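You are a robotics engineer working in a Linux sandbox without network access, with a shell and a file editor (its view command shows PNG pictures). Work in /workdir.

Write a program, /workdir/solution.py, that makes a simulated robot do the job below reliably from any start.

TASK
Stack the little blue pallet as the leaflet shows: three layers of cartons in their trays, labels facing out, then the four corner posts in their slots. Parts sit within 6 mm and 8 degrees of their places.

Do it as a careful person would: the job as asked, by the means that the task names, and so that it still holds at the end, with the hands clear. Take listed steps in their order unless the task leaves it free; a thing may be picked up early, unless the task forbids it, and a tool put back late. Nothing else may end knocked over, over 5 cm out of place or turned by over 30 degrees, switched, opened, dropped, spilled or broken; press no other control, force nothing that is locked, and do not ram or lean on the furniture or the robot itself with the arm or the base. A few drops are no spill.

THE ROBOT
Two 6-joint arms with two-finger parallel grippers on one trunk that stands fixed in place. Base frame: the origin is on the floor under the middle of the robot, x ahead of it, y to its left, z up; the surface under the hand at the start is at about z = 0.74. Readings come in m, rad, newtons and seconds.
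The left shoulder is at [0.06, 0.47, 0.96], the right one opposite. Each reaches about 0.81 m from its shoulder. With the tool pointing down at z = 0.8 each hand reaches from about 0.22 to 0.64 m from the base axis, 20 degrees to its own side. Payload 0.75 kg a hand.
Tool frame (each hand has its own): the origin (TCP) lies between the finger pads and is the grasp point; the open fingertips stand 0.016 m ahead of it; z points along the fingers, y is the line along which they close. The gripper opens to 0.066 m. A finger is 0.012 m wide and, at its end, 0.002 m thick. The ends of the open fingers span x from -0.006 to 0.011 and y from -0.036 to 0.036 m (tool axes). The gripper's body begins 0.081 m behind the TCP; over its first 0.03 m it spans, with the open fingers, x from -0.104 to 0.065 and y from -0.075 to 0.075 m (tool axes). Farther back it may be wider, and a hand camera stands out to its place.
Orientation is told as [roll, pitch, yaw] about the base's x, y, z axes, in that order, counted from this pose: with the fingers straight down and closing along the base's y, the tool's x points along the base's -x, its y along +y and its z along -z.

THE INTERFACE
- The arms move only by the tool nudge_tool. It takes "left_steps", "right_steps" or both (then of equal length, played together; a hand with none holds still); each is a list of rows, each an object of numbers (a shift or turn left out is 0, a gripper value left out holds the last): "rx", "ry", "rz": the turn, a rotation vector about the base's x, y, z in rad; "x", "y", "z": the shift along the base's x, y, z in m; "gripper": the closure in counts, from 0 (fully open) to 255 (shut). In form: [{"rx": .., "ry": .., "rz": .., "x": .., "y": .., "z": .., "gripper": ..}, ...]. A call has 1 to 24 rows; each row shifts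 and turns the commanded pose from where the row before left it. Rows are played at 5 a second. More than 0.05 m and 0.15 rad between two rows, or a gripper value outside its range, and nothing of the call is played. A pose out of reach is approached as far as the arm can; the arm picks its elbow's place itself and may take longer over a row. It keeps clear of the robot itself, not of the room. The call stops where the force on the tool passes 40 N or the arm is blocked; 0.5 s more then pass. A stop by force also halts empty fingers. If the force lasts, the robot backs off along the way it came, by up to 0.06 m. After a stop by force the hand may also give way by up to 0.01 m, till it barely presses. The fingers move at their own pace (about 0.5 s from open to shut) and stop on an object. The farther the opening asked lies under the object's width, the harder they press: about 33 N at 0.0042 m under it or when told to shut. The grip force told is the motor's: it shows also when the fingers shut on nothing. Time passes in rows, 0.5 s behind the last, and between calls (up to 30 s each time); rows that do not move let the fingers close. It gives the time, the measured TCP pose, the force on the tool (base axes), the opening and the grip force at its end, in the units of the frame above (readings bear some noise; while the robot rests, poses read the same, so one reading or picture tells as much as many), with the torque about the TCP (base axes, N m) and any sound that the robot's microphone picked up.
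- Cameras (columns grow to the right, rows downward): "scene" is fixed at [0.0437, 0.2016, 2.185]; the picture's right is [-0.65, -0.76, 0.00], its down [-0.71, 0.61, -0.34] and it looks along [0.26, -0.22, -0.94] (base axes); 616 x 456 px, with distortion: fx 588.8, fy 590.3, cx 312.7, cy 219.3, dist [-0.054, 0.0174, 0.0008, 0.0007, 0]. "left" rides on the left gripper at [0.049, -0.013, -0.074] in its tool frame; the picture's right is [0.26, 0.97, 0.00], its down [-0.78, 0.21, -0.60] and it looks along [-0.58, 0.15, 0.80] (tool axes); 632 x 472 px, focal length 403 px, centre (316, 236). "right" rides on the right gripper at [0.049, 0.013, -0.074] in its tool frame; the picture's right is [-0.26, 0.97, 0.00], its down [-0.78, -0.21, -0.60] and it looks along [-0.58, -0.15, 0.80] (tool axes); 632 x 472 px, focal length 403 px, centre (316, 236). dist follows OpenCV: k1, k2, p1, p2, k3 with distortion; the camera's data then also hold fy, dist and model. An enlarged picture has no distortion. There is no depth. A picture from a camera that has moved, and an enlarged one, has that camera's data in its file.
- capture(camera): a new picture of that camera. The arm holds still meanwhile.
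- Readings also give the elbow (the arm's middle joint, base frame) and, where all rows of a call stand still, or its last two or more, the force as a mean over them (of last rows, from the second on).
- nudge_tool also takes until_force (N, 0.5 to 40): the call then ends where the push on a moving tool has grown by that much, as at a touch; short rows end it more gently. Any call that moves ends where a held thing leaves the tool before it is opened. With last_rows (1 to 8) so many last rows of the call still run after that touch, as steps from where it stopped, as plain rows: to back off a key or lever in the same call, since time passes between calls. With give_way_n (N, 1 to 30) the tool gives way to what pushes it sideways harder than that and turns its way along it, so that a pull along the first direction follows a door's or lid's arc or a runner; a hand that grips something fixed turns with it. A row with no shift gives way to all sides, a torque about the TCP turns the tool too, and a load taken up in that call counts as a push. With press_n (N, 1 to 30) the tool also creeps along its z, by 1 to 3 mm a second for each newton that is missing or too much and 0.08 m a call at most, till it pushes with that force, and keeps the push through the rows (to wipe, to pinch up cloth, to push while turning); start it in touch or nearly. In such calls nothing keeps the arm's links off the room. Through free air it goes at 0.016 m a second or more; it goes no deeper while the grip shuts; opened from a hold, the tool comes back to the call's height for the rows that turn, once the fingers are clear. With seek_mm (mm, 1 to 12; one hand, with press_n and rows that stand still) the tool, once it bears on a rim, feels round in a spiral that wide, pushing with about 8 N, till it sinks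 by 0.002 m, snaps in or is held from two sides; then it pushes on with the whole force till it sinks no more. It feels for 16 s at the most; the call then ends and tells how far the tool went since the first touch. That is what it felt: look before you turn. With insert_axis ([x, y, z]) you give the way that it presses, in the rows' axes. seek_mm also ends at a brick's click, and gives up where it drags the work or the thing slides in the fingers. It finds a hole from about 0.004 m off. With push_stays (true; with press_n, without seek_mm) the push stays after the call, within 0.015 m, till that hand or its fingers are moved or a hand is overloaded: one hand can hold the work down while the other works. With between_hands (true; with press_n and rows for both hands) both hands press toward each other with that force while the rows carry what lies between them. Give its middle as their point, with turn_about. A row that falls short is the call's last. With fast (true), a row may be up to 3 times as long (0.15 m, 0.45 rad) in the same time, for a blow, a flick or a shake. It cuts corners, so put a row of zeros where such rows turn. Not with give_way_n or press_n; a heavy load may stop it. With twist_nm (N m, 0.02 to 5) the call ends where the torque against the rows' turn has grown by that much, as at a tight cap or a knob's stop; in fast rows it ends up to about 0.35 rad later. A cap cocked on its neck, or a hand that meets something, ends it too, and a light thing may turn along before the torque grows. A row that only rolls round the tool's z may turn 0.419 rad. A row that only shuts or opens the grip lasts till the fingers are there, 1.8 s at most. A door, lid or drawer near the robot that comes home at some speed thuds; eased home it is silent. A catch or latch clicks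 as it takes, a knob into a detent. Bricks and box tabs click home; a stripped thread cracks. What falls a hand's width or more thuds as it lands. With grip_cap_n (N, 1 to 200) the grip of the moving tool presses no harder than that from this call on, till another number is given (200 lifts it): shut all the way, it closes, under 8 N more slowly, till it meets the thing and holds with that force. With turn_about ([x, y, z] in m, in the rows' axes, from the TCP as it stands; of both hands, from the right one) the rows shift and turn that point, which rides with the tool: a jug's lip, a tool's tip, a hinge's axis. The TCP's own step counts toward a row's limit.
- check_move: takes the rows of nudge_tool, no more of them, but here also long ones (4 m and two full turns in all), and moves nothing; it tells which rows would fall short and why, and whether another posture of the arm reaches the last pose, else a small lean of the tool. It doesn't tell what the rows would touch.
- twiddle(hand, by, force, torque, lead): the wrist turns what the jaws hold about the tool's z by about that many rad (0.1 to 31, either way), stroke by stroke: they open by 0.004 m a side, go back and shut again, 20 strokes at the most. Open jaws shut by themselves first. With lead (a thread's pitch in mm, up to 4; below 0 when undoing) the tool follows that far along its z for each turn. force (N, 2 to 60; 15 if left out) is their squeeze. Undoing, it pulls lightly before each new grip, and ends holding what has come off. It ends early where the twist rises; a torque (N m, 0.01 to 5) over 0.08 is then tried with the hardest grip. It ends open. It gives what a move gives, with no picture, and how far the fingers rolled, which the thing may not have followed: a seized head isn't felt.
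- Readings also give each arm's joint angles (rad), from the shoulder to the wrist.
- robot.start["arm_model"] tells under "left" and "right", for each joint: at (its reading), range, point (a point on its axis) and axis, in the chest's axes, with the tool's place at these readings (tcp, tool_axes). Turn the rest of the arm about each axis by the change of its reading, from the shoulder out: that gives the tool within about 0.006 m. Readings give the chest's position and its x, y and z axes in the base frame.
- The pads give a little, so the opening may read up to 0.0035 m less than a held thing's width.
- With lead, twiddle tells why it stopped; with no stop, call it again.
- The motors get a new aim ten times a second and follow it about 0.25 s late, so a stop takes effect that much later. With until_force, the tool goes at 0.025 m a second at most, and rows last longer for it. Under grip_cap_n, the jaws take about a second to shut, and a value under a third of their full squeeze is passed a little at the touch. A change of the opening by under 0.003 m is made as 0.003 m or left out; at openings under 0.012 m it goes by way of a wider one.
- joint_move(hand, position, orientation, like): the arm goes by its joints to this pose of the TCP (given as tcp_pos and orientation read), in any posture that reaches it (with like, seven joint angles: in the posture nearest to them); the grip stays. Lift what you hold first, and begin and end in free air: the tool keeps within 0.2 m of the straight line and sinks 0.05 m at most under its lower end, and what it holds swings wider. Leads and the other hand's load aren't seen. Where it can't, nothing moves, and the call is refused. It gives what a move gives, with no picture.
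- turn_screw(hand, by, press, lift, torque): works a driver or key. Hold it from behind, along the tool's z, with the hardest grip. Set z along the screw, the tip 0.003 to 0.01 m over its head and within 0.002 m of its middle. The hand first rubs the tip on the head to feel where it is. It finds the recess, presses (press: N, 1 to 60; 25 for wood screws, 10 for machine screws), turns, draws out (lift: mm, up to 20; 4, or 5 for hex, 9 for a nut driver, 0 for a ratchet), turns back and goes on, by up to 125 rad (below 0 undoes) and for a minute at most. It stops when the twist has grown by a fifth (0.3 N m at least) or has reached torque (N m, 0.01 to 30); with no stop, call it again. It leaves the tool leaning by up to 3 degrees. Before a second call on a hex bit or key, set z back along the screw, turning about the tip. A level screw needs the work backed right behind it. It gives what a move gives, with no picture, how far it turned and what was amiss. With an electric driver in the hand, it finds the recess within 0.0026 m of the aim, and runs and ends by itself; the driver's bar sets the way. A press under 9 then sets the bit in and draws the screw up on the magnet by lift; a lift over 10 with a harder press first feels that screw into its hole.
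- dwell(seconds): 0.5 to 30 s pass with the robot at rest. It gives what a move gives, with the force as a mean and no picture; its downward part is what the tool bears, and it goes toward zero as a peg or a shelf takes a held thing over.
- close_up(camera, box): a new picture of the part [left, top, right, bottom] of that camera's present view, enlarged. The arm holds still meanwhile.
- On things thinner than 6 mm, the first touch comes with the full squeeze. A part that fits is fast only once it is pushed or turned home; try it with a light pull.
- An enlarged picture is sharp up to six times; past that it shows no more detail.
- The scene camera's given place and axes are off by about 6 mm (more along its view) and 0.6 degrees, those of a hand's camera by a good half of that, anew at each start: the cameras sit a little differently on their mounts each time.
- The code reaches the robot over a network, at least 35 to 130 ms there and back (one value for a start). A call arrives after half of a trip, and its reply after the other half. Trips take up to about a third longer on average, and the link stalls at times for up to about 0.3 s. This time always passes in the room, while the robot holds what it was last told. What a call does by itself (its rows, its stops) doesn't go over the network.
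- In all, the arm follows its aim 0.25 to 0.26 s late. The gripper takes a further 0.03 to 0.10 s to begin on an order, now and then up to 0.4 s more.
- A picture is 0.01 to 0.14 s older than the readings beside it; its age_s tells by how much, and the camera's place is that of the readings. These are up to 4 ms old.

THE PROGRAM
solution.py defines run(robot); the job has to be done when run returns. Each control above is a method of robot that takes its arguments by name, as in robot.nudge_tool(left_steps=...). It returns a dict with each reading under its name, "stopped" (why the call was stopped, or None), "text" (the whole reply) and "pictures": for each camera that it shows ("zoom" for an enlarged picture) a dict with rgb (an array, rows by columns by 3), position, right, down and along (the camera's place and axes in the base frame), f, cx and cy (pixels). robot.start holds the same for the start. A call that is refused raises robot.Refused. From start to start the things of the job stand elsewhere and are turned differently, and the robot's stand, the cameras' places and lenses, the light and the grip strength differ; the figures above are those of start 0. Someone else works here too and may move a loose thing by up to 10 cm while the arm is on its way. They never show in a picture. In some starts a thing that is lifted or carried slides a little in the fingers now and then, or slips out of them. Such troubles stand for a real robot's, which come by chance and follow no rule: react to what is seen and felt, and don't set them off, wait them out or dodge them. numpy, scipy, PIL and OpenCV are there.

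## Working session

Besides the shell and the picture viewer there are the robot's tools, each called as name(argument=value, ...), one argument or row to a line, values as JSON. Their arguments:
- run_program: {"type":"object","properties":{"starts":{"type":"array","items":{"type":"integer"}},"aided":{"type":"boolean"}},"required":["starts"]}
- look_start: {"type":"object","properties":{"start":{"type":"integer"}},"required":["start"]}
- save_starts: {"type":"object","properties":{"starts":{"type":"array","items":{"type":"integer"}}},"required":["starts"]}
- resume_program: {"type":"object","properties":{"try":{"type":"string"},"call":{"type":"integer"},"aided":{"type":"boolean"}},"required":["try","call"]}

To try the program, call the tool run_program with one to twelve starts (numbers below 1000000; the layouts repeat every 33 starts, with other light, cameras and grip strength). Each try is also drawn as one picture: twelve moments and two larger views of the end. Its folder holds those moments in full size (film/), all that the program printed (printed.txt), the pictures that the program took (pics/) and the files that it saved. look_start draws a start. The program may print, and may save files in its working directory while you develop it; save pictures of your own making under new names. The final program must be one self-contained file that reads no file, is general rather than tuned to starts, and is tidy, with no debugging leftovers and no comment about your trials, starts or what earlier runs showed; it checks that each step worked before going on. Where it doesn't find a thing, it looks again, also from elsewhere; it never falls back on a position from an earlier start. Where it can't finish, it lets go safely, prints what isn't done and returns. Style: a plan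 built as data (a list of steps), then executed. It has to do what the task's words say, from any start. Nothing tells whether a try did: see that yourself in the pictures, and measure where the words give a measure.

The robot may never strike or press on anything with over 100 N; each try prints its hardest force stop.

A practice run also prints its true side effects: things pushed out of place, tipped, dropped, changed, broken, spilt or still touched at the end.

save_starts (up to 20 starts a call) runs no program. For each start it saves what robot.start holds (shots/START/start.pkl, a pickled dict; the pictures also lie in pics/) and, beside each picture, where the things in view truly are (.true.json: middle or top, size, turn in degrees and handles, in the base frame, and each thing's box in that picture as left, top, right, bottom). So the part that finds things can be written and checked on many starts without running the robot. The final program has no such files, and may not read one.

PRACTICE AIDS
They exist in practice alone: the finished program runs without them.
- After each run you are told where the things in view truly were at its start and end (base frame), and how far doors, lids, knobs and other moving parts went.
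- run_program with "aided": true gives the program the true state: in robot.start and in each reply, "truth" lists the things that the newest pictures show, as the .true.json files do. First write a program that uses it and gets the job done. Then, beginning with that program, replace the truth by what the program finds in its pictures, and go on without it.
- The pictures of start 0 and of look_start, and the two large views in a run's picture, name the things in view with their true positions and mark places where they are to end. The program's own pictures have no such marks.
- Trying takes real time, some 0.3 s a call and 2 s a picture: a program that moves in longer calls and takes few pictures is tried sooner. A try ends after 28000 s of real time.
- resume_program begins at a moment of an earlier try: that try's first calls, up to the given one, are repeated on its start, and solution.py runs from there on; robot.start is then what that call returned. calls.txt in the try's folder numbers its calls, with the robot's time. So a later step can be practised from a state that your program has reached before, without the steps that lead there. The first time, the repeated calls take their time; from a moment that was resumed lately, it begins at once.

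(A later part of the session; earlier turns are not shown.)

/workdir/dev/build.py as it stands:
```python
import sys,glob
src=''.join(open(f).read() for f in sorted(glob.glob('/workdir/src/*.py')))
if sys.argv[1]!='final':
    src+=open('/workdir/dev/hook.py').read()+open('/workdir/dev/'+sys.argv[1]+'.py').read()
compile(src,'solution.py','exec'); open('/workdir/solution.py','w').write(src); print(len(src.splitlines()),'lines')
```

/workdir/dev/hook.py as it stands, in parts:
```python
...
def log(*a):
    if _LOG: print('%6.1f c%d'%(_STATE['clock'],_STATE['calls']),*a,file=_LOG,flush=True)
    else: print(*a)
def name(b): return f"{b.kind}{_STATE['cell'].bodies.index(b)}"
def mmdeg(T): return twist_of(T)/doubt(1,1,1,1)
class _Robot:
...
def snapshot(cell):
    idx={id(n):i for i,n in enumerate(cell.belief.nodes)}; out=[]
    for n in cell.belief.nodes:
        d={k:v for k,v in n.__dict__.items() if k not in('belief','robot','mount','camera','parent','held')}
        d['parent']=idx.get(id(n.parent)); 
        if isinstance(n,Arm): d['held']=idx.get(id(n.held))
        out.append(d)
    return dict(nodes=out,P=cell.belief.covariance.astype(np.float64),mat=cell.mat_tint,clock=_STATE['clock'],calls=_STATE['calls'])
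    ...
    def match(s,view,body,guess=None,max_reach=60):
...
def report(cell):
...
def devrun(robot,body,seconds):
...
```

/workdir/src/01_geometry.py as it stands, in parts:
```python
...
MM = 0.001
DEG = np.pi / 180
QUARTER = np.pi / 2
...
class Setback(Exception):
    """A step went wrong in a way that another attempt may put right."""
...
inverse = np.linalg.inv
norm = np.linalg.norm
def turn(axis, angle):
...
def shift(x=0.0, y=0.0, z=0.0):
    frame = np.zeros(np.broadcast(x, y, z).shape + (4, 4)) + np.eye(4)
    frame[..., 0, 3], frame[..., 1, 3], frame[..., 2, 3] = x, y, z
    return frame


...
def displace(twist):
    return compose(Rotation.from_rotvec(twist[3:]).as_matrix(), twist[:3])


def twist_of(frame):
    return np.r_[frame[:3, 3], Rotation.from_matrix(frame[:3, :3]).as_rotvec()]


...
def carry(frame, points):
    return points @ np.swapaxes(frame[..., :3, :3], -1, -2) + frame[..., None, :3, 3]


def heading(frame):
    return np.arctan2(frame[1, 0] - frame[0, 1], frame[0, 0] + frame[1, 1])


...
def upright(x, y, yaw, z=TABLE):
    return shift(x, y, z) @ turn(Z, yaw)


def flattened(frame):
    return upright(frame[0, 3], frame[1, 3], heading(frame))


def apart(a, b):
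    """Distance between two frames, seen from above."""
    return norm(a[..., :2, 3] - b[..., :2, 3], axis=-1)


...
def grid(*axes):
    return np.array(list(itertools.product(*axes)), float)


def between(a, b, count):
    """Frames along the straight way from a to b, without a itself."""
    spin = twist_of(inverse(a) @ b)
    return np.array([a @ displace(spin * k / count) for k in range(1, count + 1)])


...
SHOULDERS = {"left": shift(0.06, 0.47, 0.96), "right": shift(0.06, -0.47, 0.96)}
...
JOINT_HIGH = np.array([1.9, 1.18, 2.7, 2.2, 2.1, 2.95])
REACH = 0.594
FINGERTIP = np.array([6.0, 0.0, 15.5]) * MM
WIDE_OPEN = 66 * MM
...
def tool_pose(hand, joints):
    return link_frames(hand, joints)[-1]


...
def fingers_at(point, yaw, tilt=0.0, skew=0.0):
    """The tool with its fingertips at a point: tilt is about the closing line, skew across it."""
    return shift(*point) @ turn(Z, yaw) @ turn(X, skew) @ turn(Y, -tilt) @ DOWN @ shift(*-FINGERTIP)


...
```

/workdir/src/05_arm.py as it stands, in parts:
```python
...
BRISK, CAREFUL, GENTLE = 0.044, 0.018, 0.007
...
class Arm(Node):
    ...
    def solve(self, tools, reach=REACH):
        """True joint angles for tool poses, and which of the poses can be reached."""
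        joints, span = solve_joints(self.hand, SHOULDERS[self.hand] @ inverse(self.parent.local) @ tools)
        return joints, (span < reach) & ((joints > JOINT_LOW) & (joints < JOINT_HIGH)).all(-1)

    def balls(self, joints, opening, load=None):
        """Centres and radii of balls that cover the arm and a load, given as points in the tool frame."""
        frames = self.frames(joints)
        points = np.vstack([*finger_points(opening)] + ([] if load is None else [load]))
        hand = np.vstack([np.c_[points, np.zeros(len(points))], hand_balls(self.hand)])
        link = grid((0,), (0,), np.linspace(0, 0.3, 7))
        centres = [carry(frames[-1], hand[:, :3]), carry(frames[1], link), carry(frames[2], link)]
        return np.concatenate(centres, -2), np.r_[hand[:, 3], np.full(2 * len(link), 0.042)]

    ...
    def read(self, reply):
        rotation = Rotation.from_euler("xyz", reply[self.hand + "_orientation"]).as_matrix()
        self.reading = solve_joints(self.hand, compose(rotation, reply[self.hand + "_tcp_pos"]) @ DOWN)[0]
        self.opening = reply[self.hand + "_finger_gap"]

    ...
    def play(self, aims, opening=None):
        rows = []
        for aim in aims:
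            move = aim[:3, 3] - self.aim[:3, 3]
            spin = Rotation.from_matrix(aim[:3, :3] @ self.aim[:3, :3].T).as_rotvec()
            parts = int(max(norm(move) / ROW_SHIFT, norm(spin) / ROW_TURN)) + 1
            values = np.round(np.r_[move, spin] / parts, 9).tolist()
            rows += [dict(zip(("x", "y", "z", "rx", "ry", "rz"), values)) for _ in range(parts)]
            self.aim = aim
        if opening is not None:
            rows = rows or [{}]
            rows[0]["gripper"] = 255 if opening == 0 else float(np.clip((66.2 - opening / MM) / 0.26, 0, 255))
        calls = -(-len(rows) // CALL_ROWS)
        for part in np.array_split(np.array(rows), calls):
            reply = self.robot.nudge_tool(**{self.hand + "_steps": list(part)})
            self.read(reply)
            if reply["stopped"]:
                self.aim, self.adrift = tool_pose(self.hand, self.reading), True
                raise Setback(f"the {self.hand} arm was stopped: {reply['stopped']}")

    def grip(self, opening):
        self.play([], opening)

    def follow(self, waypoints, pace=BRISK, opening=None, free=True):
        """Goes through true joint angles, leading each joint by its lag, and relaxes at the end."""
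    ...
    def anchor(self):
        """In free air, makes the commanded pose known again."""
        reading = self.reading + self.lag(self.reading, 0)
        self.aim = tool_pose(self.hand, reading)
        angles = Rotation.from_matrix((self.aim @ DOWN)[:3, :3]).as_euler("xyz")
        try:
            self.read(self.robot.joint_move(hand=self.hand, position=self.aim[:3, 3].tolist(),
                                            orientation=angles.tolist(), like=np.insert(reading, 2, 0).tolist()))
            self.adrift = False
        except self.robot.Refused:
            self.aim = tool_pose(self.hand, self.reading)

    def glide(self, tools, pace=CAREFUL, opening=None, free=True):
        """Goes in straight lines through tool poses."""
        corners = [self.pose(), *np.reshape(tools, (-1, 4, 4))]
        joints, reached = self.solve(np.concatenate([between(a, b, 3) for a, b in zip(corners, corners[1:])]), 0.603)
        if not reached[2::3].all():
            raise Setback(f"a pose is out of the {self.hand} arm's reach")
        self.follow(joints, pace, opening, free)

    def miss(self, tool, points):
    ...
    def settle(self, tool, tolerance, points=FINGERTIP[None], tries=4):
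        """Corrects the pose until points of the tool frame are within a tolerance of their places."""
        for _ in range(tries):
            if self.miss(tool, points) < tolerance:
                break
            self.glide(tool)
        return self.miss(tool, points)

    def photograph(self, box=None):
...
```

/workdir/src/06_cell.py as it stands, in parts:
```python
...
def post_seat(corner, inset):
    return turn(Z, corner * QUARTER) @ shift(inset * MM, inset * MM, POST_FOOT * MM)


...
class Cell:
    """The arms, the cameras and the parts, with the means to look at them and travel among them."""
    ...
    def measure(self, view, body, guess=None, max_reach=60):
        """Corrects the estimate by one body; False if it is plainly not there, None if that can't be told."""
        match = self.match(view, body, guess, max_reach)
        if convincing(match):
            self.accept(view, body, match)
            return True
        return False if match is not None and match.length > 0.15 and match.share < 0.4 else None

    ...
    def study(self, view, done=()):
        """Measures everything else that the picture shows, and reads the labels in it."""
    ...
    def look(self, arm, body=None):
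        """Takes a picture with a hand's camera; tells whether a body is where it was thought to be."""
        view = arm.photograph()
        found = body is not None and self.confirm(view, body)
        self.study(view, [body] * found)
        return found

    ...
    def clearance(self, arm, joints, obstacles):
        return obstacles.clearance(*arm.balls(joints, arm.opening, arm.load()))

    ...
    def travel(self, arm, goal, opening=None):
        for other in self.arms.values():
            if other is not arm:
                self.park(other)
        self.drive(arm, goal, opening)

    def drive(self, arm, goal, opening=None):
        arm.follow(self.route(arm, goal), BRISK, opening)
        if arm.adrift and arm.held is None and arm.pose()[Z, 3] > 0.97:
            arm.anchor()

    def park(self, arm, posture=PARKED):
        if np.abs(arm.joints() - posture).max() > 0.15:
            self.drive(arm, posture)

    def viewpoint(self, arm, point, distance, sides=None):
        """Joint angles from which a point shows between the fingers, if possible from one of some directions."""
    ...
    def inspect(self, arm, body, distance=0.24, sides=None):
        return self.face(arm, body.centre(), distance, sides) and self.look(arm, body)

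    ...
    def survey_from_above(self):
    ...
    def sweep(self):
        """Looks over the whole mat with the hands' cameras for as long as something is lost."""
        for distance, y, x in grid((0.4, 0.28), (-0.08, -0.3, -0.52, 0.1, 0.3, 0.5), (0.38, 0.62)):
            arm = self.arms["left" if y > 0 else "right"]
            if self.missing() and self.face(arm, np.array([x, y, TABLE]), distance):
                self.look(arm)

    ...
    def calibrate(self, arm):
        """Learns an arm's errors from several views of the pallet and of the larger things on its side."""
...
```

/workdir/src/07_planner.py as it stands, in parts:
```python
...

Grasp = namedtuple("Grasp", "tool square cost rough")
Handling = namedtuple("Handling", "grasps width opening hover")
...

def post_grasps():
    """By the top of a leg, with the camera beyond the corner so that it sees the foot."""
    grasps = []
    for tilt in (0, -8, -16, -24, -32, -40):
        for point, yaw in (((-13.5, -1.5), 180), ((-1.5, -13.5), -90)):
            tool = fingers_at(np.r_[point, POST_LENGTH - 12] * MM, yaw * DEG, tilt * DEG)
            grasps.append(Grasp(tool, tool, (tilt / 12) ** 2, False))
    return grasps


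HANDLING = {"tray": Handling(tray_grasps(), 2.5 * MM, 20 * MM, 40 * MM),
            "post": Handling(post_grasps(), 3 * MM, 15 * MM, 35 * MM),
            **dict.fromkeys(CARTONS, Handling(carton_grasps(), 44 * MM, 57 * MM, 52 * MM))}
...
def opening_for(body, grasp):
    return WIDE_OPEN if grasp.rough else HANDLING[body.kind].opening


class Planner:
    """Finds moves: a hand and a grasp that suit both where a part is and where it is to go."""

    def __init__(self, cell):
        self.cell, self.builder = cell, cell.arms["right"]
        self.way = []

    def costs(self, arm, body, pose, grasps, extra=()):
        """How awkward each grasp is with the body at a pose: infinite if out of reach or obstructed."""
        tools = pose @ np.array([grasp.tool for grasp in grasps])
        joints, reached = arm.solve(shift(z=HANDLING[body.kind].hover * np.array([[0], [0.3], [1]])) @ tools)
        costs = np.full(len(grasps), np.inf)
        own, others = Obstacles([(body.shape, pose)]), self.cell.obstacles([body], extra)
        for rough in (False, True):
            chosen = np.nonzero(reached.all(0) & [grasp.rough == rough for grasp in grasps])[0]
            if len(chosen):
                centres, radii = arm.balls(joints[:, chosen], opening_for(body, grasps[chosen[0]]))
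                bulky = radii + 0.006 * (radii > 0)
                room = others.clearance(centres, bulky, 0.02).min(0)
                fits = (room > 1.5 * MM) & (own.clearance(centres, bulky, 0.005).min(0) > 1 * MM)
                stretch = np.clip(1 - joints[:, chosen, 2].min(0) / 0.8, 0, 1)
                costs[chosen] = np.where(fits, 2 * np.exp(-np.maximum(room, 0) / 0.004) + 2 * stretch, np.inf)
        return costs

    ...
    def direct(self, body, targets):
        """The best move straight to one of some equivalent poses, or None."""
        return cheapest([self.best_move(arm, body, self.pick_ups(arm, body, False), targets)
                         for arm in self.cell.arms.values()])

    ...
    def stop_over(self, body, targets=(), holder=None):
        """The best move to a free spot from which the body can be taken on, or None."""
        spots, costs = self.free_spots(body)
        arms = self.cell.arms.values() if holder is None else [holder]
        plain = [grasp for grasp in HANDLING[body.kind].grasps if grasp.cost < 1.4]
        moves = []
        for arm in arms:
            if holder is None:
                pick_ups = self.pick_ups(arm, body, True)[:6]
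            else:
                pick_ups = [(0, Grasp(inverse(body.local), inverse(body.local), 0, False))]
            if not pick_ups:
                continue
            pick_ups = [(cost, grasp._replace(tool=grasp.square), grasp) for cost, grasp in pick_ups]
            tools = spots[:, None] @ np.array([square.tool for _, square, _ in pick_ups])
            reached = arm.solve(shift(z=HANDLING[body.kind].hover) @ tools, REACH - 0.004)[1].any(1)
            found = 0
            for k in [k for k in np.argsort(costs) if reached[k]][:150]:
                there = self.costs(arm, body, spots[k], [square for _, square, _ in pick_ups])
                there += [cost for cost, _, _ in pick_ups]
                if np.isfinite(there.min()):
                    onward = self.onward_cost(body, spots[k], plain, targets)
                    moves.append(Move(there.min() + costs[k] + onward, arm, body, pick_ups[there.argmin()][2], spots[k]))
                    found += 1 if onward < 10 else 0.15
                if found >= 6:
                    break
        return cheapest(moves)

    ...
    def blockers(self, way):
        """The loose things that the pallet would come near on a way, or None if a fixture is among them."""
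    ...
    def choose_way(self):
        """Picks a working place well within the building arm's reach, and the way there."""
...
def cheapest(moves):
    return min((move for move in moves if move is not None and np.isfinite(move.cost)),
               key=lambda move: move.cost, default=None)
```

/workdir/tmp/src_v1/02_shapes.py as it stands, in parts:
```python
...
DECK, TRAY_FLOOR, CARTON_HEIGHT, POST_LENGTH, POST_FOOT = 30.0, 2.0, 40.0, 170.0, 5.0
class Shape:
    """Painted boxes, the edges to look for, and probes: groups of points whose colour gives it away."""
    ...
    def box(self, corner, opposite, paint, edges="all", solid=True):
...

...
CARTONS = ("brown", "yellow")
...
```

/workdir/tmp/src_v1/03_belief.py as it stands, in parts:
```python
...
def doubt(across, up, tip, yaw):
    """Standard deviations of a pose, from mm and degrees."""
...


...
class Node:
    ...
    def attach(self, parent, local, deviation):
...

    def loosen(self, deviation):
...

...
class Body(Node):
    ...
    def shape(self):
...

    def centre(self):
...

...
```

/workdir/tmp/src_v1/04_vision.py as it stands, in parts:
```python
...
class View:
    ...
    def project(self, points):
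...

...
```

```bash
cd /workdir && python - <<'EOF'
s=open('src/07_planner.py').read()
a=s.index('Grasp = namedtuple'); b=s.index('class Planner')
s=s[:a]+'''Grasp = namedtuple("Grasp", "tool square opening cost rough")
Handling = namedtuple("Handling", "grasps width hover")
Move = namedtuple("Move", "cost arm body grasp target")
STAND_OFF = shift(z=-0.055)


def carton_grasps():
    """Across the width. Rough ones are not square to the faces and only serve to fetch a far carton."""
    grasps = []
    for yaw, along, tilt in grid((0, 180), (0, -8, 8, -16, 16, -25, 25), (0, -12, 12, -24, 24, -36, 36, -50, 50)):
        point, cost = np.array([along, 0, 19 + abs(tilt) / 25]) * MM, abs(along) / 25 + (tilt / 24) ** 2
        square = fingers_at(point, yaw * DEG, tilt * DEG)
        grasps.append(Grasp(square, square, 57 * MM, cost, False))
        if tilt in (0, 24, 36, 50) and abs(along) in (0, 25):
            for twist, skew in grid((0, -14, 14, -26, 26), (0, -12, 12, -22, 22))[1:]:
                tool = fingers_at(point, (yaw + twist) * DEG, tilt * DEG, skew * DEG)
                grasps.append(Grasp(tool, square, WIDE_OPEN, cost + 4 + (twist / 14) ** 2 + (skew / 10) ** 2, True))
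    return grasps


def tray_grasps():
    grasps = []
    for side, yaw, along, tilt in grid(range(4), (0, 180), (0, -25, 25, -48, 48), (0, -12, 12, -24, 24, -36, 36, -48, 48)):
        point = np.array([along, 69.25, 5.5 + abs(tilt) / 18]) * MM
        tool = turn(Z, side * QUARTER) @ fingers_at(point, yaw * DEG, tilt * DEG)
        grasps.append(Grasp(tool, tool, 20 * MM, abs(along) / 30 + (tilt / 24) ** 2, False))
    return grasps


def post_grasps():
    """By the top of a leg. With the rough ones the camera cannot see the foot."""
    grasps = []
    for leg, rough, tilt in grid((0, 1), (0, 1), (0, 8, 16, 24, 32, 40, 48)):
        point = np.array([-13.5 - 2.5 * rough, -1.5, POST_LENGTH - 12]) * MM
        tool = fingers_at(point, 0, tilt * DEG) if rough else fingers_at(point, np.pi, -tilt * DEG)
        if leg:
            tool = turn(Z, QUARTER) @ shift(y=3 * MM) @ shift(x=0) @ np.diag([1, -1, 1, 1]) @ tool @ np.diag([1, -1, 1, 1]) @ shift()
            tool = np.eye(4)[[1, 0, 2, 3]] @ (fingers_at(point, 0, tilt * DEG) if rough else fingers_at(point, np.pi, -tilt * DEG)) @ np.diag([1, -1, 1, 1])
        grasps.append(Grasp(tool, tool, 15 * MM, (tilt / 14) ** 2, bool(rough) or tilt > 24))
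    return grasps


HANDLING = {"tray": Handling(tray_grasps(), 2.5 * MM, 40 * MM), "post": Handling(post_grasps(), 3 * MM, 33 * MM),
            **dict.fromkeys(CARTONS, Handling(carton_grasps(), 44 * MM, 52 * MM))}
TOWER = Shape(4)
TOWER.box((-77, -77, 0), (77, 77, POST_FOOT + POST_LENGTH), "wood")


'''+s[b:]
a=s.index('def post_grasps'); b=s.index('HANDLING = ')
s=s[:a]+'''def post_grasps():
    """By the top of either leg. With the rough ones the camera cannot see the foot."""
    grasps, other_leg, other_finger = [], np.eye(4)[[1, 0, 2, 3]], np.diag([1, -1, 1, 1])
    for blind, tilt in grid((0, 1), (0, 8, 16, 24, 32, 40, 48)):
        point = np.array([-13.5 - 2.5 * blind, -1.5, POST_LENGTH - 12]) * MM
        first = fingers_at(point, 0, tilt * DEG) if blind else fingers_at(point, np.pi, -tilt * DEG)
        for tool in (first, other_leg @ first @ other_finger):
            grasps.append(Grasp(tool, tool, 15 * MM, (tilt / 14) ** 2, bool(blind or tilt > 24)))
    return grasps


'''+s[b:]
s=s.replace('''        joints, reached = arm.solve(shift(z=HANDLING[body.kind].hover * np.array([[0], [0.3], [1]])) @ tools)
''','''        lifted = shift(z=HANDLING[body.kind].hover * np.array([[0], [0.3], [1]])) @ tools
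        joints, reached = arm.solve(np.concatenate([lifted, [tools @ STAND_OFF]]))
''')
s=s.replace('''        for rough in (False, True):
            chosen = np.nonzero(reached.all(0) & [grasp.rough == rough for grasp in grasps])[0]
''','''        for opening in {grasp.opening for grasp in grasps}:
            chosen = np.nonzero(reached.all(0) & [grasp.opening == opening for grasp in grasps])[0]
''').replace("opening_for(body, grasps[chosen[0]])","opening")
s=s.replace("pick_ups = [(0, Grasp(inverse(body.local), inverse(body.local), 0, False))]","pick_ups = [(0, present_grasp(body))]")
s=s.replace("if grasp.cost < 1.4]","if grasp.cost < 1.4 and not grasp.rough]")
s=s.replace('''class Planner:''','''def present_grasp(body):
    tool = inverse(body.local)
    return HANDLING[body.kind].grasps[0]._replace(tool=tool, square=tool)


class Planner:''')
open('src/07_planner.py','w').write(s)
s=open('src/05_arm.py').read()
s=s.replace('''    def balls(self''','''    def reach(self, tool):
        joints, reached = self.solve(tool, FULL_STRETCH)
        if not reached:
            raise Setback(f"a pose is out of the {self.hand} arm's reach")
        return joints

    def balls(self''')
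s=s.replace('''        joints, reached = self.solve(np.concatenate([between(a, b, 3) for a, b in zip(corners, corners[1:])]), 0.603)
        if not reached[2::3].all():
            raise Setback(f"a pose is out of the {self.hand} arm's reach")
        self.follow(joints, pace, opening, free)
''','''        for tool in corners[1:]:
            self.reach(tool)
        line = np.concatenate([between(a, b, 3) for a, b in zip(corners, corners[1:])])
        self.follow(self.solve(line)[0], pace, opening, free)
''')
open('src/05_arm.py','w').write(s)
s=open('src/01_geometry.py').read()
s=s.replace("REACH = 0.594","REACH, FULL_STRETCH = 0.594, 0.604")
open('src/01_geometry.py','w').write(s)
EOF
cat > src/08_skills.py <<'EOF'


# ---------------------------------------------------------------- handling the parts

IN_HAND = doubt(1.2, 1.2, 1.2, 1.2)
SET_DOWN = doubt(1.5, 0.6, 0.4, 1.5)


def raised(frame, height):
    return shift(z=height) @ frame


def foot(body):
    """The lower corners of a body, in its own frame."""
    corners = body.shape.corners()
    return corners[corners[:, Z] == 0]


class Handler:
    """Picks parts up and puts them down, looking before and after."""

    def __init__(self, cell, planner):
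        self.cell, self.planner = cell, planner

    def pick(self, arm, body, grasp):
        cell, handling, planned = self.cell, HANDLING[body.kind], body.pose()
        cell.travel(arm, arm.reach(planned @ grasp.tool @ STAND_OFF), grasp.opening)
        if not cell.look(arm, body):
            body.lost = True
            raise Setback(f"the {body.kind} is not where it was")
        if apart(body.pose(), planned) > 0.02 or np.isinf(self.planner.costs(arm, body, body.pose(), [grasp], slack=0.005)[0]):
            raise Setback(f"the {body.kind} has to be taken in another way")
        tool = body.pose() @ grasp.tool
        arm.glide([tool @ shift(z=-0.03), tool])
        if arm.settle(tool, 1.5 * MM, tries=3) > 4 * MM:
            raise Setback(f"the fingers do not get round the {body.kind}")
        arm.grip(0)
        if not handling.width - 4 * MM < arm.opening < handling.width + (18 if grasp.rough else 2) * MM:
            raise Setback(f"the fingers did not close on the {body.kind}")
        local = inverse(arm.pose()) @ body.pose()
        if arm.opening < handling.width + 1 * MM:
            local = displace(twist_of(local @ grasp.tool) * [1, 0, 1, 0, 1, 0]) @ inverse(grasp.square)
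        body.attach(arm, local, IN_HAND)
        arm.held = body
        arm.glide(raised(arm.pose(), handling.hover))

    def check_load(self, arm, support=None):
        """Measures how the load sits in the fingers and, if given, what it is to be put on."""
        body, view = arm.held, arm.photograph()
        for slide in (1, 3):
            body.loosen(IN_HAND * slide)
            if self.cell.measure(view, body, max_reach=130):
                break
        else:
            raise Setback(f"the {body.kind} does not sit in the fingers as it should")
        self.cell.study(view, [body])

    def holding(self, arm, target):
        """The tool pose that puts the load at a target."""
        return target @ inverse(arm.held.local)

    def bring(self, arm, target, tolerance, tries=4):
        """Moves the load to a pose; tells how far its foot still is from there."""
        return arm.settle(self.holding(arm, target), tolerance, carry(arm.held.local, foot(arm.held)), tries)

    def lower(self, arm, target, press=1.5 * MM):
        """Lowers the load on to its target; tells whether it got all the way down."""
        for extra in (0, 2 * MM):
            arm.glide(self.holding(arm, raised(target, -press - extra)), GENTLE, free=False)
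            height = arm.held.centre()[Z] - carry(target, arm.held.shape.corners())[:, Z].mean()
            if height < 1.5 * MM:
                break
        return height < 4 * MM

    def release(self, arm, parent, target):
        """Opens the fingers, draws back, and tells whether the part is seen where it was let go."""
        body = arm.held
        pose = body.pose()
        resting = upright(pose[X, 3], pose[Y, 3], heading(pose), target[Z, 3])
        arm.grip(HANDLING[body.kind].grasps[0].opening)
        arm.held = None
        body.attach(parent, resting if parent is None else inverse(parent.pose()) @ resting, SET_DOWN)
        arm.glide(arm.pose() @ STAND_OFF)
        return self.cell.look(arm, body)

    def set_down(self, arm, spot):
        body = arm.held
        self.cell.travel(arm, arm.reach(self.holding(arm, raised(spot, HANDLING[body.kind].hover))))
        self.check_load(arm)
        self.bring(arm, raised(spot, 0.01), 3 * MM, 1)
        if not self.lower(arm, spot):
            raise Setback(f"something is under the {body.kind}")
        if not self.release(arm, None, spot):
            body.lost = True

    def stack(self, arm, local, lead):
        """Puts the load on the pallet, coming down a little to the outside of its neighbours."""
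        cell, body = self.cell, arm.held

        def goal(height, aside=0.0):
            return cell.pallet.pose() @ shift(*aside * lead, height) @ local

        cell.travel(arm, arm.reach(self.holding(arm, goal(HANDLING[body.kind].hover, 1))))
        self.check_load(arm)
        if body.kind in CARTONS:
            arm.glide([self.holding(arm, goal(height, 1)) for height in (0.045, 0.019)])
            self.check_load(arm)
            self.bring(arm, goal(0.017), 1.3 * MM)
        else:
            arm.glide(self.holding(arm, goal(0.005)))
            self.check_load(arm)
            self.bring(arm, goal(0.004), 0.9 * MM, 6)
        if not self.lower(arm, goal(0)):
            raise Setback(f"the {body.kind} does not go down")
        return self.release(arm, cell.pallet, goal(0))
EOF
python - <<'EOF'
s=open('/workdir/src/07_planner.py').read()
s=s.replace("def costs(self, arm, body, pose, grasps, extra=()):","def costs(self, arm, body, pose, grasps, extra=(), slack=0.0):")
s=s.replace("arm.solve(np.concatenate([lifted, [tools @ STAND_OFF]]))","arm.solve(np.concatenate([lifted, [tools @ STAND_OFF]]), REACH + slack)")
s=s.replace("fits = (room > 1.5 * MM) &","fits = (room > 1.5 * MM - slack / 2) &")
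open('/workdir/src/07_planner.py','w').write(s)
EOF
cat > dev/x3.py <<'EOF'
def truth_of(b):
    tr=_STATE['truth']; t=min(tr,key=lambda t:norm(b.centre()-t['centre'])); return t['centre'],t['yaw'],t['tilt']
def stock(robot):
    cell=Cell(robot); cell.survey_from_above()
    for arm in cell.arms.values(): cell.calibrate(arm)
    cell.sweep()
    return cell
def body(robot):
    cell=stock(robot); report(cell)
    P=Planner(cell); H=Handler(cell,P); P.choose_way(); log('way',P.way[-1][:2,3])
    for _ in range(6):
        B=P.blockers(P.way)
        if not B: break
        m=cheapest([P.stop_over(b) for b in B[:3]]); log('MOVE',m.arm.hand,name(m.body),m.cost,m.target[:2,3])
        H.pick(m.arm,m.body,m.grasp); log('gap',m.arm.opening); H.set_down(m.arm,m.target)
    arm=cell.arms['right']; pal=cell.pallet
    d=pal.centre()[:2]-SHOULDERS['right'][:2,3]; az=np.arctan2(d[1],d[0]); u=np.r_[d/norm(d),0]
    for tilt in range(0,60,5):
        tool=fingers_at(pal.pose()[:3,3]-0.03*u+[0,0,.03],az,tilt*DEG)
        if arm.solve(tool,.585)[1]: break
    log('tilt',tilt)
    cell.travel(arm,arm.reach(raised(tool,.04)),.05); cell.look(arm,pal)
    arm.glide(raised(tool,.003)); log('z',(arm.pose()-tool)[:3,3]*1000,_STATE['reply']['right_force'])
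    way=P.way[-1][:3,3]-pal.pose()[:3,3]; way/=norm(way); at=0
    for press in (.01,.02,.035,.05):
        arm.glide(raised(arm.pose(),-press),free=False); log('press',press,(arm.pose()-tool)[:3,3]*1000,_STATE['reply']['right_force'])
        p0=pal.centre(); at+=.025
        arm.play([shift(*way*.005*k)@arm.aim for k in range(1,6)]); log('drag',(arm.pose()-tool)[:3,3]*1000,_STATE['reply']['right_force'])
        pal.loosen(doubt(10,0,0,5)); ok=cell.look(arm,pal); log('pallet',ok,(pal.centre()-p0)*1000,truth_of(pal))
    arm.glide(raised(arm.pose(),.06)); cell.look(arm,pal)
def run(robot): devrun(robot,body,600)
EOF
python dev/build.py x3
```

```text
1564 lines
```

run_program(
  starts=[7,2],
  aided=true,
)

```text
start 7: the program ran to its end; ended at 126 s after 58 calls; force stops 1, the hardest at 40 N; side effects: pl pallet is still touched; picture: runs/014_start7/film.png
truly, at the start (base frame, m): model pallet middle [0.51, -0.022, 0.755], turned -99.0 degrees; layer tray middle [0.571, 0.208, 0.747], turned -88.0 degrees; small carton middle [0.502, -0.46, 0.76], turned 92.0 degrees; small carton middle [0.342, 0.004, 0.76], turned -53.0 degrees; small carton middle [0.466, 0.41, 0.76], turned -80.0 degrees; small carton middle [0.37, 0.398, 0.76], turned 98.0 degrees; layer tray middle [0.595, -0.209, 0.747], turned -86.0 degrees; small carton middle [0.46, -0.315, 0.76], turned 49.0 degrees; small carton middle [0.386, -0.527, 0.76], turned -151.0 degrees; small carton middle [0.352, -0.384, 0.76], turned 135.0 degrees; small carton middle [0.356, -0.249, 0.76], turned -74.0 degrees; layer tray middle [0.65, 0.408, 0.747], turned 23.0 degrees; small carton middle [0.43, 0.246, 0.76], turned -101.0 degrees; small carton middle [0.337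, 0.218, 0.76], turned 43.0 degrees; small carton middle [0.42, 0.137, 0.76], turned -90.0 degrees; small carton middle [0.304, 0.112, 0.76], turned -3.0 degrees
truly, at the end (base frame, m): model pallet middle [0.508, -0.02, 0.755], turned -99.0 degrees; layer tray middle [0.571, 0.208, 0.747], turned -88.0 degrees; small carton middle [0.502, -0.46, 0.76], turned 92.0 degrees; small carton middle [0.551, -0.556, 0.76], turned -150.0 degrees; small carton middle [0.466, 0.41, 0.76], turned -80.0 degrees; small carton middle [0.37, 0.398, 0.76], turned 98.0 degrees; layer tray middle [0.595, -0.209, 0.747], turned -86.0 degrees; small carton middle [0.46, -0.315, 0.76], turned 49.0 degrees; small carton middle [0.386, -0.527, 0.76], turned -151.0 degrees; small carton middle [0.352, -0.384, 0.76], turned 135.0 degrees; small carton middle [0.356, -0.249, 0.76], turned -74.0 degrees; layer tray middle [0.65, 0.408, 0.747], turned 23.0 degrees; small carton middle [0.43, 0.246, 0.76], turned -101.0 degrees; small carton middle [0.337, 0.218, 0.76], turned 43.0 degrees; small carton middle [0.42, 0.137, 0.76], turned -90.0 degrees; small carton middle [0.304, 0.112, 0.76], turned -3.0 degrees
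e, opening, free)
    ~~~~~~~~~~~^^^^^^^^^^^^^^^^^^^^^^^^^^^^^^^^^^^^^^^^^^
  File "solution.py", line 811, in follow
    self.play(tool_pose(self.hand, path + self.lag(path, directions)), opening)
    ~~~~~~~~~^^^^^^^^^^^^^^^^^^^^^^^^^^^^^^^^^^^^^^^^^^^^^^^^^^^^^^^^^^^^^^^^^^
  File "solution.py", line 790, in play
    raise Setback(f"the {self.hand} arm was stopped: {reply['stopped']}")
<run_path>.Setback: the right arm was stopped: stopped in row 6 (right hand): the force on the tool passed its limit at 40 N (the readings are from after the stop); the commanded pose is now the measured one

real 127 s, cpu 21 s, 21 pictures

start 2: the program ran to its end; ended at 184 s after 77 calls; force stops 1, the hardest at 40 N; side effects: pl pallet is still touched; picture: runs/014_start2/film.png
truly, at the start (base frame, m): model pallet middle [0.458, -0.019, 0.755], turned -81.0 degrees; layer tray middle [0.576, 0.186, 0.747], turned -85.0 degrees; small carton middle [0.43, -0.183, 0.76], turned -95.0 degrees; small carton middle [0.338, -0.193, 0.76], turned -170.0 degrees; small carton middle [0.449, 0.43, 0.76], turned -149.0 degrees; small carton middle [0.303, 0.465, 0.76], turned -146.0 degrees; layer tray middle [0.564, -0.202, 0.747], turned -90.0 degrees; small carton middle [0.557, -0.459, 0.76], turned -179.0 degrees; small carton middle [0.373, -0.398, 0.76], turned 178.0 degrees; small carton middle [0.434, -0.295, 0.76], turned -88.0 degrees; small carton middle [0.317, -0.293, 0.76], turned 169.0 degrees; layer tray middle [0.633, 0.367, 0.747], turned -75.0 degrees; small carton middle [0.425, 0.141, 0.76], turned -108.0 degrees; small carton middle [0.394, 0.28, 0.76], turned 152.0 degrees; small carton middle [0.623, -0.024, 0.76], turned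 122.0 degrees; small carton middle [0.336, 0.136, 0.76], turned -92.0 degrees
truly, at the end (base frame, m): model pallet middle [0.449, -0.024, 0.755], turned -78.0 degrees; layer tray middle [0.576, 0.186, 0.747], turned -85.0 degrees; small carton middle [0.478, -0.553, 0.76], turned 60.0 degrees; small carton middle [0.378, -0.503, 0.76], turned -150.0 degrees; small carton middle [0.449, 0.43, 0.76], turned -149.0 degrees; small carton middle [0.303, 0.465, 0.76], turned -146.0 degrees; layer tray middle [0.564, -0.202, 0.747], turned -90.0 degrees; small carton middle [0.557, -0.459, 0.76], turned -179.0 degrees; small carton middle [0.373, -0.398, 0.76], turned 178.0 degrees; small carton middle [0.434, -0.295, 0.76], turned -88.0 degrees; small carton middle [0.317, -0.293, 0.76], turned 169.0 degrees; layer tray middle [0.633, 0.367, 0.747], turned -75.0 degrees; small carton middle [0.425, 0.141, 0.76], turned -108.0 degrees; small carton middle [0.394, 0.28, 0.76], turned 152.0 degrees; small carton middle [0.623, -0.024, 0.76], turned 122.0 degrees; small carton middle [0.336, 0.136, 0.76], turned -92.0 degrees
e, opening, free)
    ~~~~~~~~~~~^^^^^^^^^^^^^^^^^^^^^^^^^^^^^^^^^^^^^^^^^^
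  File "solution.py", line 811, in follow
    self.play(tool_pose(self.hand, path + self.lag(path, directions)), opening)
    ~~~~~~~~~^^^^^^^^^^^^^^^^^^^^^^^^^^^^^^^^^^^^^^^^^^^^^^^^^^^^^^^^^^^^^^^^^^
  File "solution.py", line 790, in play
    raise Setback(f"the {self.hand} arm was stopped: {reply['stopped']}")
<run_path>.Setback: the right arm was stopped: stopped in row 6 (right hand): the force on the tool passed its limit at 40 N (the readings are from after the stop); the commanded pose is now the measured one

real 205 s, cpu 47 s, 25 pictures
```

```bash
cd /workdir && for s in 7 2; do grep -v -E '^ *[0-9.]+ c[0-9]+     |VIEW' runs/014_start$s/log.txt | sed -n '1,/Traceback/p' | cut -c1-230 | sed -n '1,6p;19,60p'; done
```

```text
  69.5 c30 pallet0    [510.69 -20.2  754.97] 81.6 err [ 0.69  1.8  -0.03] yaw 0.6
  69.5 c30 leaflet1   [795.52 -77.35 870.52] -1.7 
  69.5 c30 rack2      [ 624.88 -399.43  754.54] -0.7 
  69.5 c30 tray3      [571.23 211.3  746.73] 1.9 err [ 0.23  3.3  -0.27] yaw -0.1
  69.5 c30 tray4      [ 596.87 -206.71  746.4 ] 4.4 err [ 1.87  2.29 -0.6 ] yaw 0.4
  69.5 c30 tray5      [649.16 411.93 746.69] 23.1 err [-0.84  3.93 -0.31] yaw 0.1
  69.5 c30 post18     [ 655.43 -370.63  831.95] -1.1 
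  69.5 c30 post19     [ 596.98 -369.83  832.1 ] 91.8 
  69.5 c30 post20     [ 595.85 -428.27  832.04] 179.3 
  69.5 c30 post21     [ 654.57 -429.2   831.8 ] -91.0 
  69.5 c30 left off [-0.45  0.3   0.13  0.35 -0.05 -0.42] base [-0.23  0.06  0.58  0.08 -0.25  0.  ] mount [ 1.06  4.01  3.15  0.01 -0.01  0.04] lag [-0.08  0.   -0.16 -0.03  0.35 -0.01 -0.01 -0.01  0.01  0.07  0.07 -0.11]
  69.5 c30 right off [-0.02  0.27 -0.39  0.55 -2.17  2.58] base [-3.93 -0.04  0.95  0.22  0.34 -0.  ] mount [ 1.91 -1.35 -2.15  0.27 -0.14 -0.  ] lag [ 0.02 -0.09 -0.15 -0.11  0.17 -0.13 -0.07  0.08 -0.23  0.08  0.14  0.05]
  69.5 c30 way [ 0.39 -0.1 ]
  69.5 c30 MOVE right brown17 1.2558602342306668 [ 0.56 -0.55]
  89.9 c36 gap 0.0421
 103.2 c44 tilt 10
 113.8 c48 z [-0.29 -0.47  2.94] [2.0, 1.7, -0.1]
 115.4 c49 press 0.01 [1.1  0.42 1.69] [-6.2, -5.6, 6.4]
 117.0 c50 drag [-13.01 -12.09   1.62] [9.0, 9.0, 4.2]
 117.0 c51 pallet False [0. 0. 0.] ([0.499, -0.031, 0.755], -98.0, 0)
 118.7 c52 press 0.02 [-7.04 -6.47  1.88] [0.4, 1.3, 15.3]
 120.3 c53 drag [-21.24 -19.02   2.43] [9.4, 8.3, 8.6]
 120.3 c54 pallet False [0. 0. 0.] ([0.492, -0.036, 0.755], -98.0, 0)
 122.2 c55 press 0.035 [-10.92  -8.89   2.3 ] [-6.1, -4.2, 23.8]
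 123.8 c56 drag [-22.78 -20.11   2.87] [9.6, 9.6, 16.6]
 123.8 c57 pallet False [0. 0. 0.] ([0.491, -0.036, 0.755], -98.0, 0)
 125.7 c58 STOPPED stopped in row 6 (right hand): the force on the tool passed its limit at 40 N (the readings are from after the stop); the commanded pose is now the measured one clock: 125.7
left_tcp_pos: [0.274, 0.6442, 1.0796]
left_orientation: [0.004, -0.005, 0.688]
left_force: [0.9, 0.1, 0.7]
left_wrist_torque: [0.03, 0.01, -0.04]
left_finger_gap: 0.066
left_grip_force: 0.0
left_joint angles: [-0.681, -0.278, 0.0, 1.799, -0.003, 1.614, 0.005]
left_elbow: [0.041, 0.4537, 1.2652]
right_tcp_pos: [0.4842, -0.0513, 0.7842]
right_orientation: [-0.03, -0.388, 0.803]
right_force: [0.8, 2.8, 1.8]
right_wrist_torque: [0.0, -0.17, 0.04]
right_finger_gap: 0.0501
right_grip_forc
 125.7 c58 SETBACK the right arm was stopped: stopped in row 6 (right hand): the force on the tool passed its limit at 40 N (the readings are from after the stop); the commanded pose is now the measured one
 125.7 c58 Traceback (most recent call last):
  97.9 c34 pallet0    [459.87 -18.71 755.1 ] 99.0 err [1.87 0.29 0.1 ] yaw 0.0
  97.9 c34 leaflet1   [799.4   47.58 869.79] 0.2 
  97.9 c34 rack2      [ 619.3  -363.61  754.92] 6.6 
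  97.9 c34 tray3      [578.28 187.15 746.75] 4.9 err [ 2.28  1.15 -0.25] yaw -0.1
  97.9 c34 tray4      [635.5  368.82 746.78] 14.6 err [ 2.5   1.82 -0.22] yaw -0.4
  97.9 c34 tray5      [ 566.21 -202.7   746.48] 0.1 err [ 2.21 -0.7  -0.52] yaw 0.1
  97.9 c34 post18     [ 645.61 -330.52  832.14] 7.6 
  97.9 c34 post19     [ 587.85 -337.17  832.4 ] 97.4 
  97.9 c34 post20     [ 594.14 -396.28  832.08] -171.3 
  97.9 c34 post21     [ 653.39 -388.76  832.31] -83.7 
  97.9 c34 left off [-0.99  0.01 -0.    3.25  1.42  2.24] base [ 6.91  3.85  2.21 -0.03  0.13  0.01] mount [ 2.12 -0.67 -7.99 -0.28 -0.12 -0.21] lag [ 0.03 -0.03  0.12  0.06 -0.04 -0.02 -0.   -0.15  0.21  0.06  0.04 -0.03]
  97.9 c34 right off [ 0.27  0.02 -0.28 -0.02 -1.91 -1.22] base [-4.8  -2.98  1.07 -0.02  0.18  0.  ] mount [-0.41 -3.31 -0.53  0.23 -0.29 -0.28] lag [-0.05  0.21 -0.   -0.13 -0.02  0.14  0.02  0.08 -0.    0.01 -0.07 -0.23]
  97.9 c34 way [ 0.37 -0.12]
  97.9 c34 MOVE right brown17 0.6790732443353877 [ 0.38 -0.5 ]
 114.3 c42 gap 0.0421
 133.2 c51 MOVE right brown16 0.8035980327935848 [ 0.48 -0.55]
 150.2 c58 gap 0.0421
 165.0 c66 tilt 0
 175.1 c70 z [-1.18 -0.97  2.99] [-4.9, -4.6, -1.0]
 176.7 c71 press 0.01 [-0.59  0.04  1.14] [-3.0, -3.6, 6.7]
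 178.2 c72 drag [-13.63 -14.8    1.1 ] [8.9, 9.5, 3.9]
 178.2 c73 pallet False [0. 0. 0.] ([0.447, -0.028, 0.755], -78.0, 0)
 180.1 c74 press 0.02 [-10.94 -10.99   1.4 ] [0.0, -2.5, 17.6]
 181.7 c75 drag [-21.02 -23.09   1.68] [7.4, 9.9, 12.4]
 181.7 c76 pallet False [0. 0. 0.] ([0.44, -0.034, 0.755], -78.0, 0)
 183.6 c77 STOPPED stopped in row 6 (right hand): the force on the tool passed its limit at 40 N (the readings are from after the stop); the commanded pose is now the measured one clock: 183.6
left_tcp_pos: [0.2755, 0.6534, 1.0752]
left_orientation: [0.059, -0.021, 0.629]
left_force: [-0.4, -0.1, 0.2]
left_wrist_torque: [0.01, 0.03, -0.04]
left_finger_gap: 0.0659
left_grip_force: 0.0
left_joint angles: [-0.663, -0.267, 0.0, 1.805, -0.058, 1.581, -0.037]
left_elbow: [0.0429, 0.457, 1.265]
right_tcp_pos: [0.4318, -0.0553, 0.7869]
right_orientation: [0.004, -0.093, 0.805]
right_force: [2.1, 2.9, 1.9]
right_wrist_torque: [-0.05, 0.06, 0.0]
right_finger_gap: 0.0499
right_grip_
 183.6 c77 SETBACK the right arm was stopped: stopped in row 6 (right hand): the force on the tool passed its limit at 40 N (the readings are from after the stop); the commanded pose is now the measured one
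 183.6 c77 Traceback (most recent call last):
```

```bash
cd /workdir
python - <<'EOF'
s=open('src/05_arm.py').read()
s=s.replace("self.aim, self.adrift = tool_pose(self.hand, self.reading), True\n                raise","self.aim = tool_pose(self.hand, self.reading)\n                raise")
open('src/05_arm.py','w').write(s)
s=open('src/08_skills.py').read()
s+='''
    def drag_pallet(self, goal):
        """Presses the fingertips lightly on the empty deck and draws it along."""
        cell, pallet, best = self.cell, self.cell.pallet, None
        start = pallet.pose()
        travel, obstacles = goal[:3, 3] - start[:3, 3], cell.obstacles([pallet])
        travel *= 1 + 0.006 / norm(travel)
        for arm, (ahead, tilt, turned) in itertools.product(
                cell.arms.values(), grid((0, 0.02, 0.04, 0.06), np.arange(0, 51, 10) * DEG, (0, -0.4, 0.4))):
            point = start[:3, 3] + ahead * travel / norm(travel) + [0, 0, DECK * MM + 0.005 * np.sin(tilt)]
            outward = point - SHOULDERS[arm.hand][:3, 3]
            tool = fingers_at(point, np.arctan2(outward[Y], outward[X]) + turned, tilt)
            tools = shift(*np.outer(travel, np.linspace(0, 1, 5))) @ tool
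            joints, reached = arm.solve(np.concatenate([tools, raised(tools, 0.04)]), REACH - 0.004)
            cost = tilt + abs(turned) + 5 * abs(ahead - 0.02) + (arm is not self.planner.builder)
            if reached.all() and (best is None or cost < best[0]) and cell.clearance(arm, joints, obstacles).min() > 0.008:
                best = cost, arm, tools
        if best is None:
            raise Setback("no hand can draw the pallet along")
        _, arm, tools = best
        cell.travel(arm, arm.reach(raised(tools[0], 0.04)), 0.05)
        if not cell.look(arm, pallet) or apart(pallet.pose(), start) > 0.012:
            raise Setback("the pallet is not where it was")
        arm.glide([raised(tools[0], 0.004), raised(tools[0], -0.009)], free=False)
        arm.glide(raised(tools, -0.009), 0.012, free=False)
        pallet.attach(None, flattened(shift(*(arm.pose() - tools[0])[:3, 3]) @ start), doubt(10, 0.3, 0.15, 8))
        arm.glide(raised(arm.pose(), 0.04))
        if not cell.inspect(arm, pallet, 0.28):
            pallet.lost = True
            raise Setback("the pallet did not follow the hand")
'''
open('src/08_skills.py','w').write(s)
EOF
cat > dev/common.py <<'EOF'
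def truth_of(b):
    tr=_STATE['truth']; t=min(tr,key=lambda t:norm(b.centre()-t['centre'])); return t['centre'],t['yaw'],t['tilt']
def keep(cell):
    with open('keep.pkl','ab') as f: _pk.dump((_STATE['calls'],snapshot(cell)),f)
    log('KEEP')
def stock(robot):
    cell=Cell(robot); cell.survey_from_above()
    for arm in cell.arms.values(): cell.calibrate(arm)
    cell.sweep()
    return cell
def prepare(robot):
    cell=stock(robot)
    P=Planner(cell); H=Handler(cell,P); P.choose_way(); log('way',P.way[3][:2,3],P.way[-1][:2,3])
    for _ in range(6):
        B=P.blockers(P.way)
        if not B: break
        m=cheapest([P.stop_over(b) for b in B[:3]]); log('MOVE',m.arm.hand,name(m.body),m.cost,m.target[:2,3])
        H.pick(m.arm,m.body,m.grasp); H.set_down(m.arm,m.target)
    for goal in (P.way[3],P.way[-1]):
        for _ in range(3):
            if apart(cell.pallet.pose(),goal)<.012: break
            H.drag_pallet(goal); log('dragged',cell.pallet.centre(),heading(cell.pallet.pose())/DEG)
    P.way=[]
    return cell,P,H
def zoom(arm,point,fn,half=60):
    v=_STATE['view']; p=v.project(point[None])[0][0]; p=np.clip(p,[half,half*.75],[632-half,472-half*.75])
    im=arm.robot.close_up(camera=arm.hand,box=[int(p[0]-half),int(p[1]-half*.75),int(p[0]+half),int(p[1]+half*.75)])['pictures']['zoom']['rgb']; cv2.imwrite(fn,im[:,:,::-1])
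EOF
python - <<'EOF'
s=open('/workdir/dev/build.py').read()
s=s.replace("open('/workdir/dev/hook.py').read()+","open('/workdir/dev/hook.py').read()+open('/workdir/dev/common.py').read()+")
open('/workdir/dev/build.py','w').write(s)
EOF
cat > dev/x4.py <<'EOF'
def body(robot):
    cell,P,H=prepare(robot); keep(cell); arm=P.builder; pal=cell.pallet; left=cell.arms['left']
    posts=[b for b in cell.bodies if b.kind=='post']
    order=sorted(range(4),key=lambda k:-apart(pal.pose()@post_seat(k,76),SHOULDERS['right']))
    for n,k in enumerate(order[:3]):
        seat=post_seat(k,76)
        m=cheapest([P.direct(b,[pal.pose()@seat]) for b in posts if b.parent is cell.rack])
        if m is None: log('no move'); continue
        log('MOVE',name(m.body),m.cost); post=m.body
        H.pick(arm,post,m.grasp); log('gap',arm.opening); keep(cell)
        goal=lambda h,out=0: pal.pose()@seat@shift(out*MM,out*MM,(DECK-POST_FOOT+h)*MM)
        err=lambda: mmdeg(inverse(goal(0))@post.pose())
        cell.travel(arm,arm.reach(H.holding(arm,goal(9,4)))); H.check_load(arm); log('err',err())
        if n==0:
            j=cell.viewpoint(left,post.pose()[:3,3]+[0,0,.05],.3,[(0,.9,.4)])
            if j is not None: cell.drive(left,j); v=left.photograph(); cell.study(v); cell.match(v,post); cell.park(left)
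            H.bring(arm,goal(4,4),1*MM); H.check_load(arm); log('err',err())
            for h in (2,0,-2,-4,-6):
                arm.glide(H.holding(arm,goal(h,4)),GENTLE,free=False); log('touch',h,err(),_STATE['reply']['right_force'])
            zoom(arm,post.pose()[:3,3],'touch.png'); H.check_load(arm); log('err',err())
            arm.glide(H.holding(arm,goal(5,0)))
        for t in range(8):
            for _ in range(3):
                r=H.bring(arm,goal(3),.5*MM,2); H.check_load(arm); log('aim',err())
                if norm(err()[:2])<.6: break
            if t==0: zoom(arm,post.pose()[:3,3],f'aim{n}.png')
            arm.glide(H.holding(arm,goal(-4)),GENTLE,free=False); log('poke',err(),_STATE['reply']['right_force'])
            if err()[2]<-2: break
            H.check_load(arm); log('  on deck',err())
            arm.glide(raised(arm.pose(),.003),GENTLE)
        else: break
        for h in (-12,-22,-27,-32):
            arm.glide(H.holding(arm,goal(h)),GENTLE,free=False); log('down',h,err(),_STATE['reply']['right_force'])
        log('release',H.release(arm,pal,pal.pose()@seat),err()); keep(cell)
def run(robot): devrun(robot,body,900)
EOF
python dev/build.py x4
```

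```text
1625 lines
```

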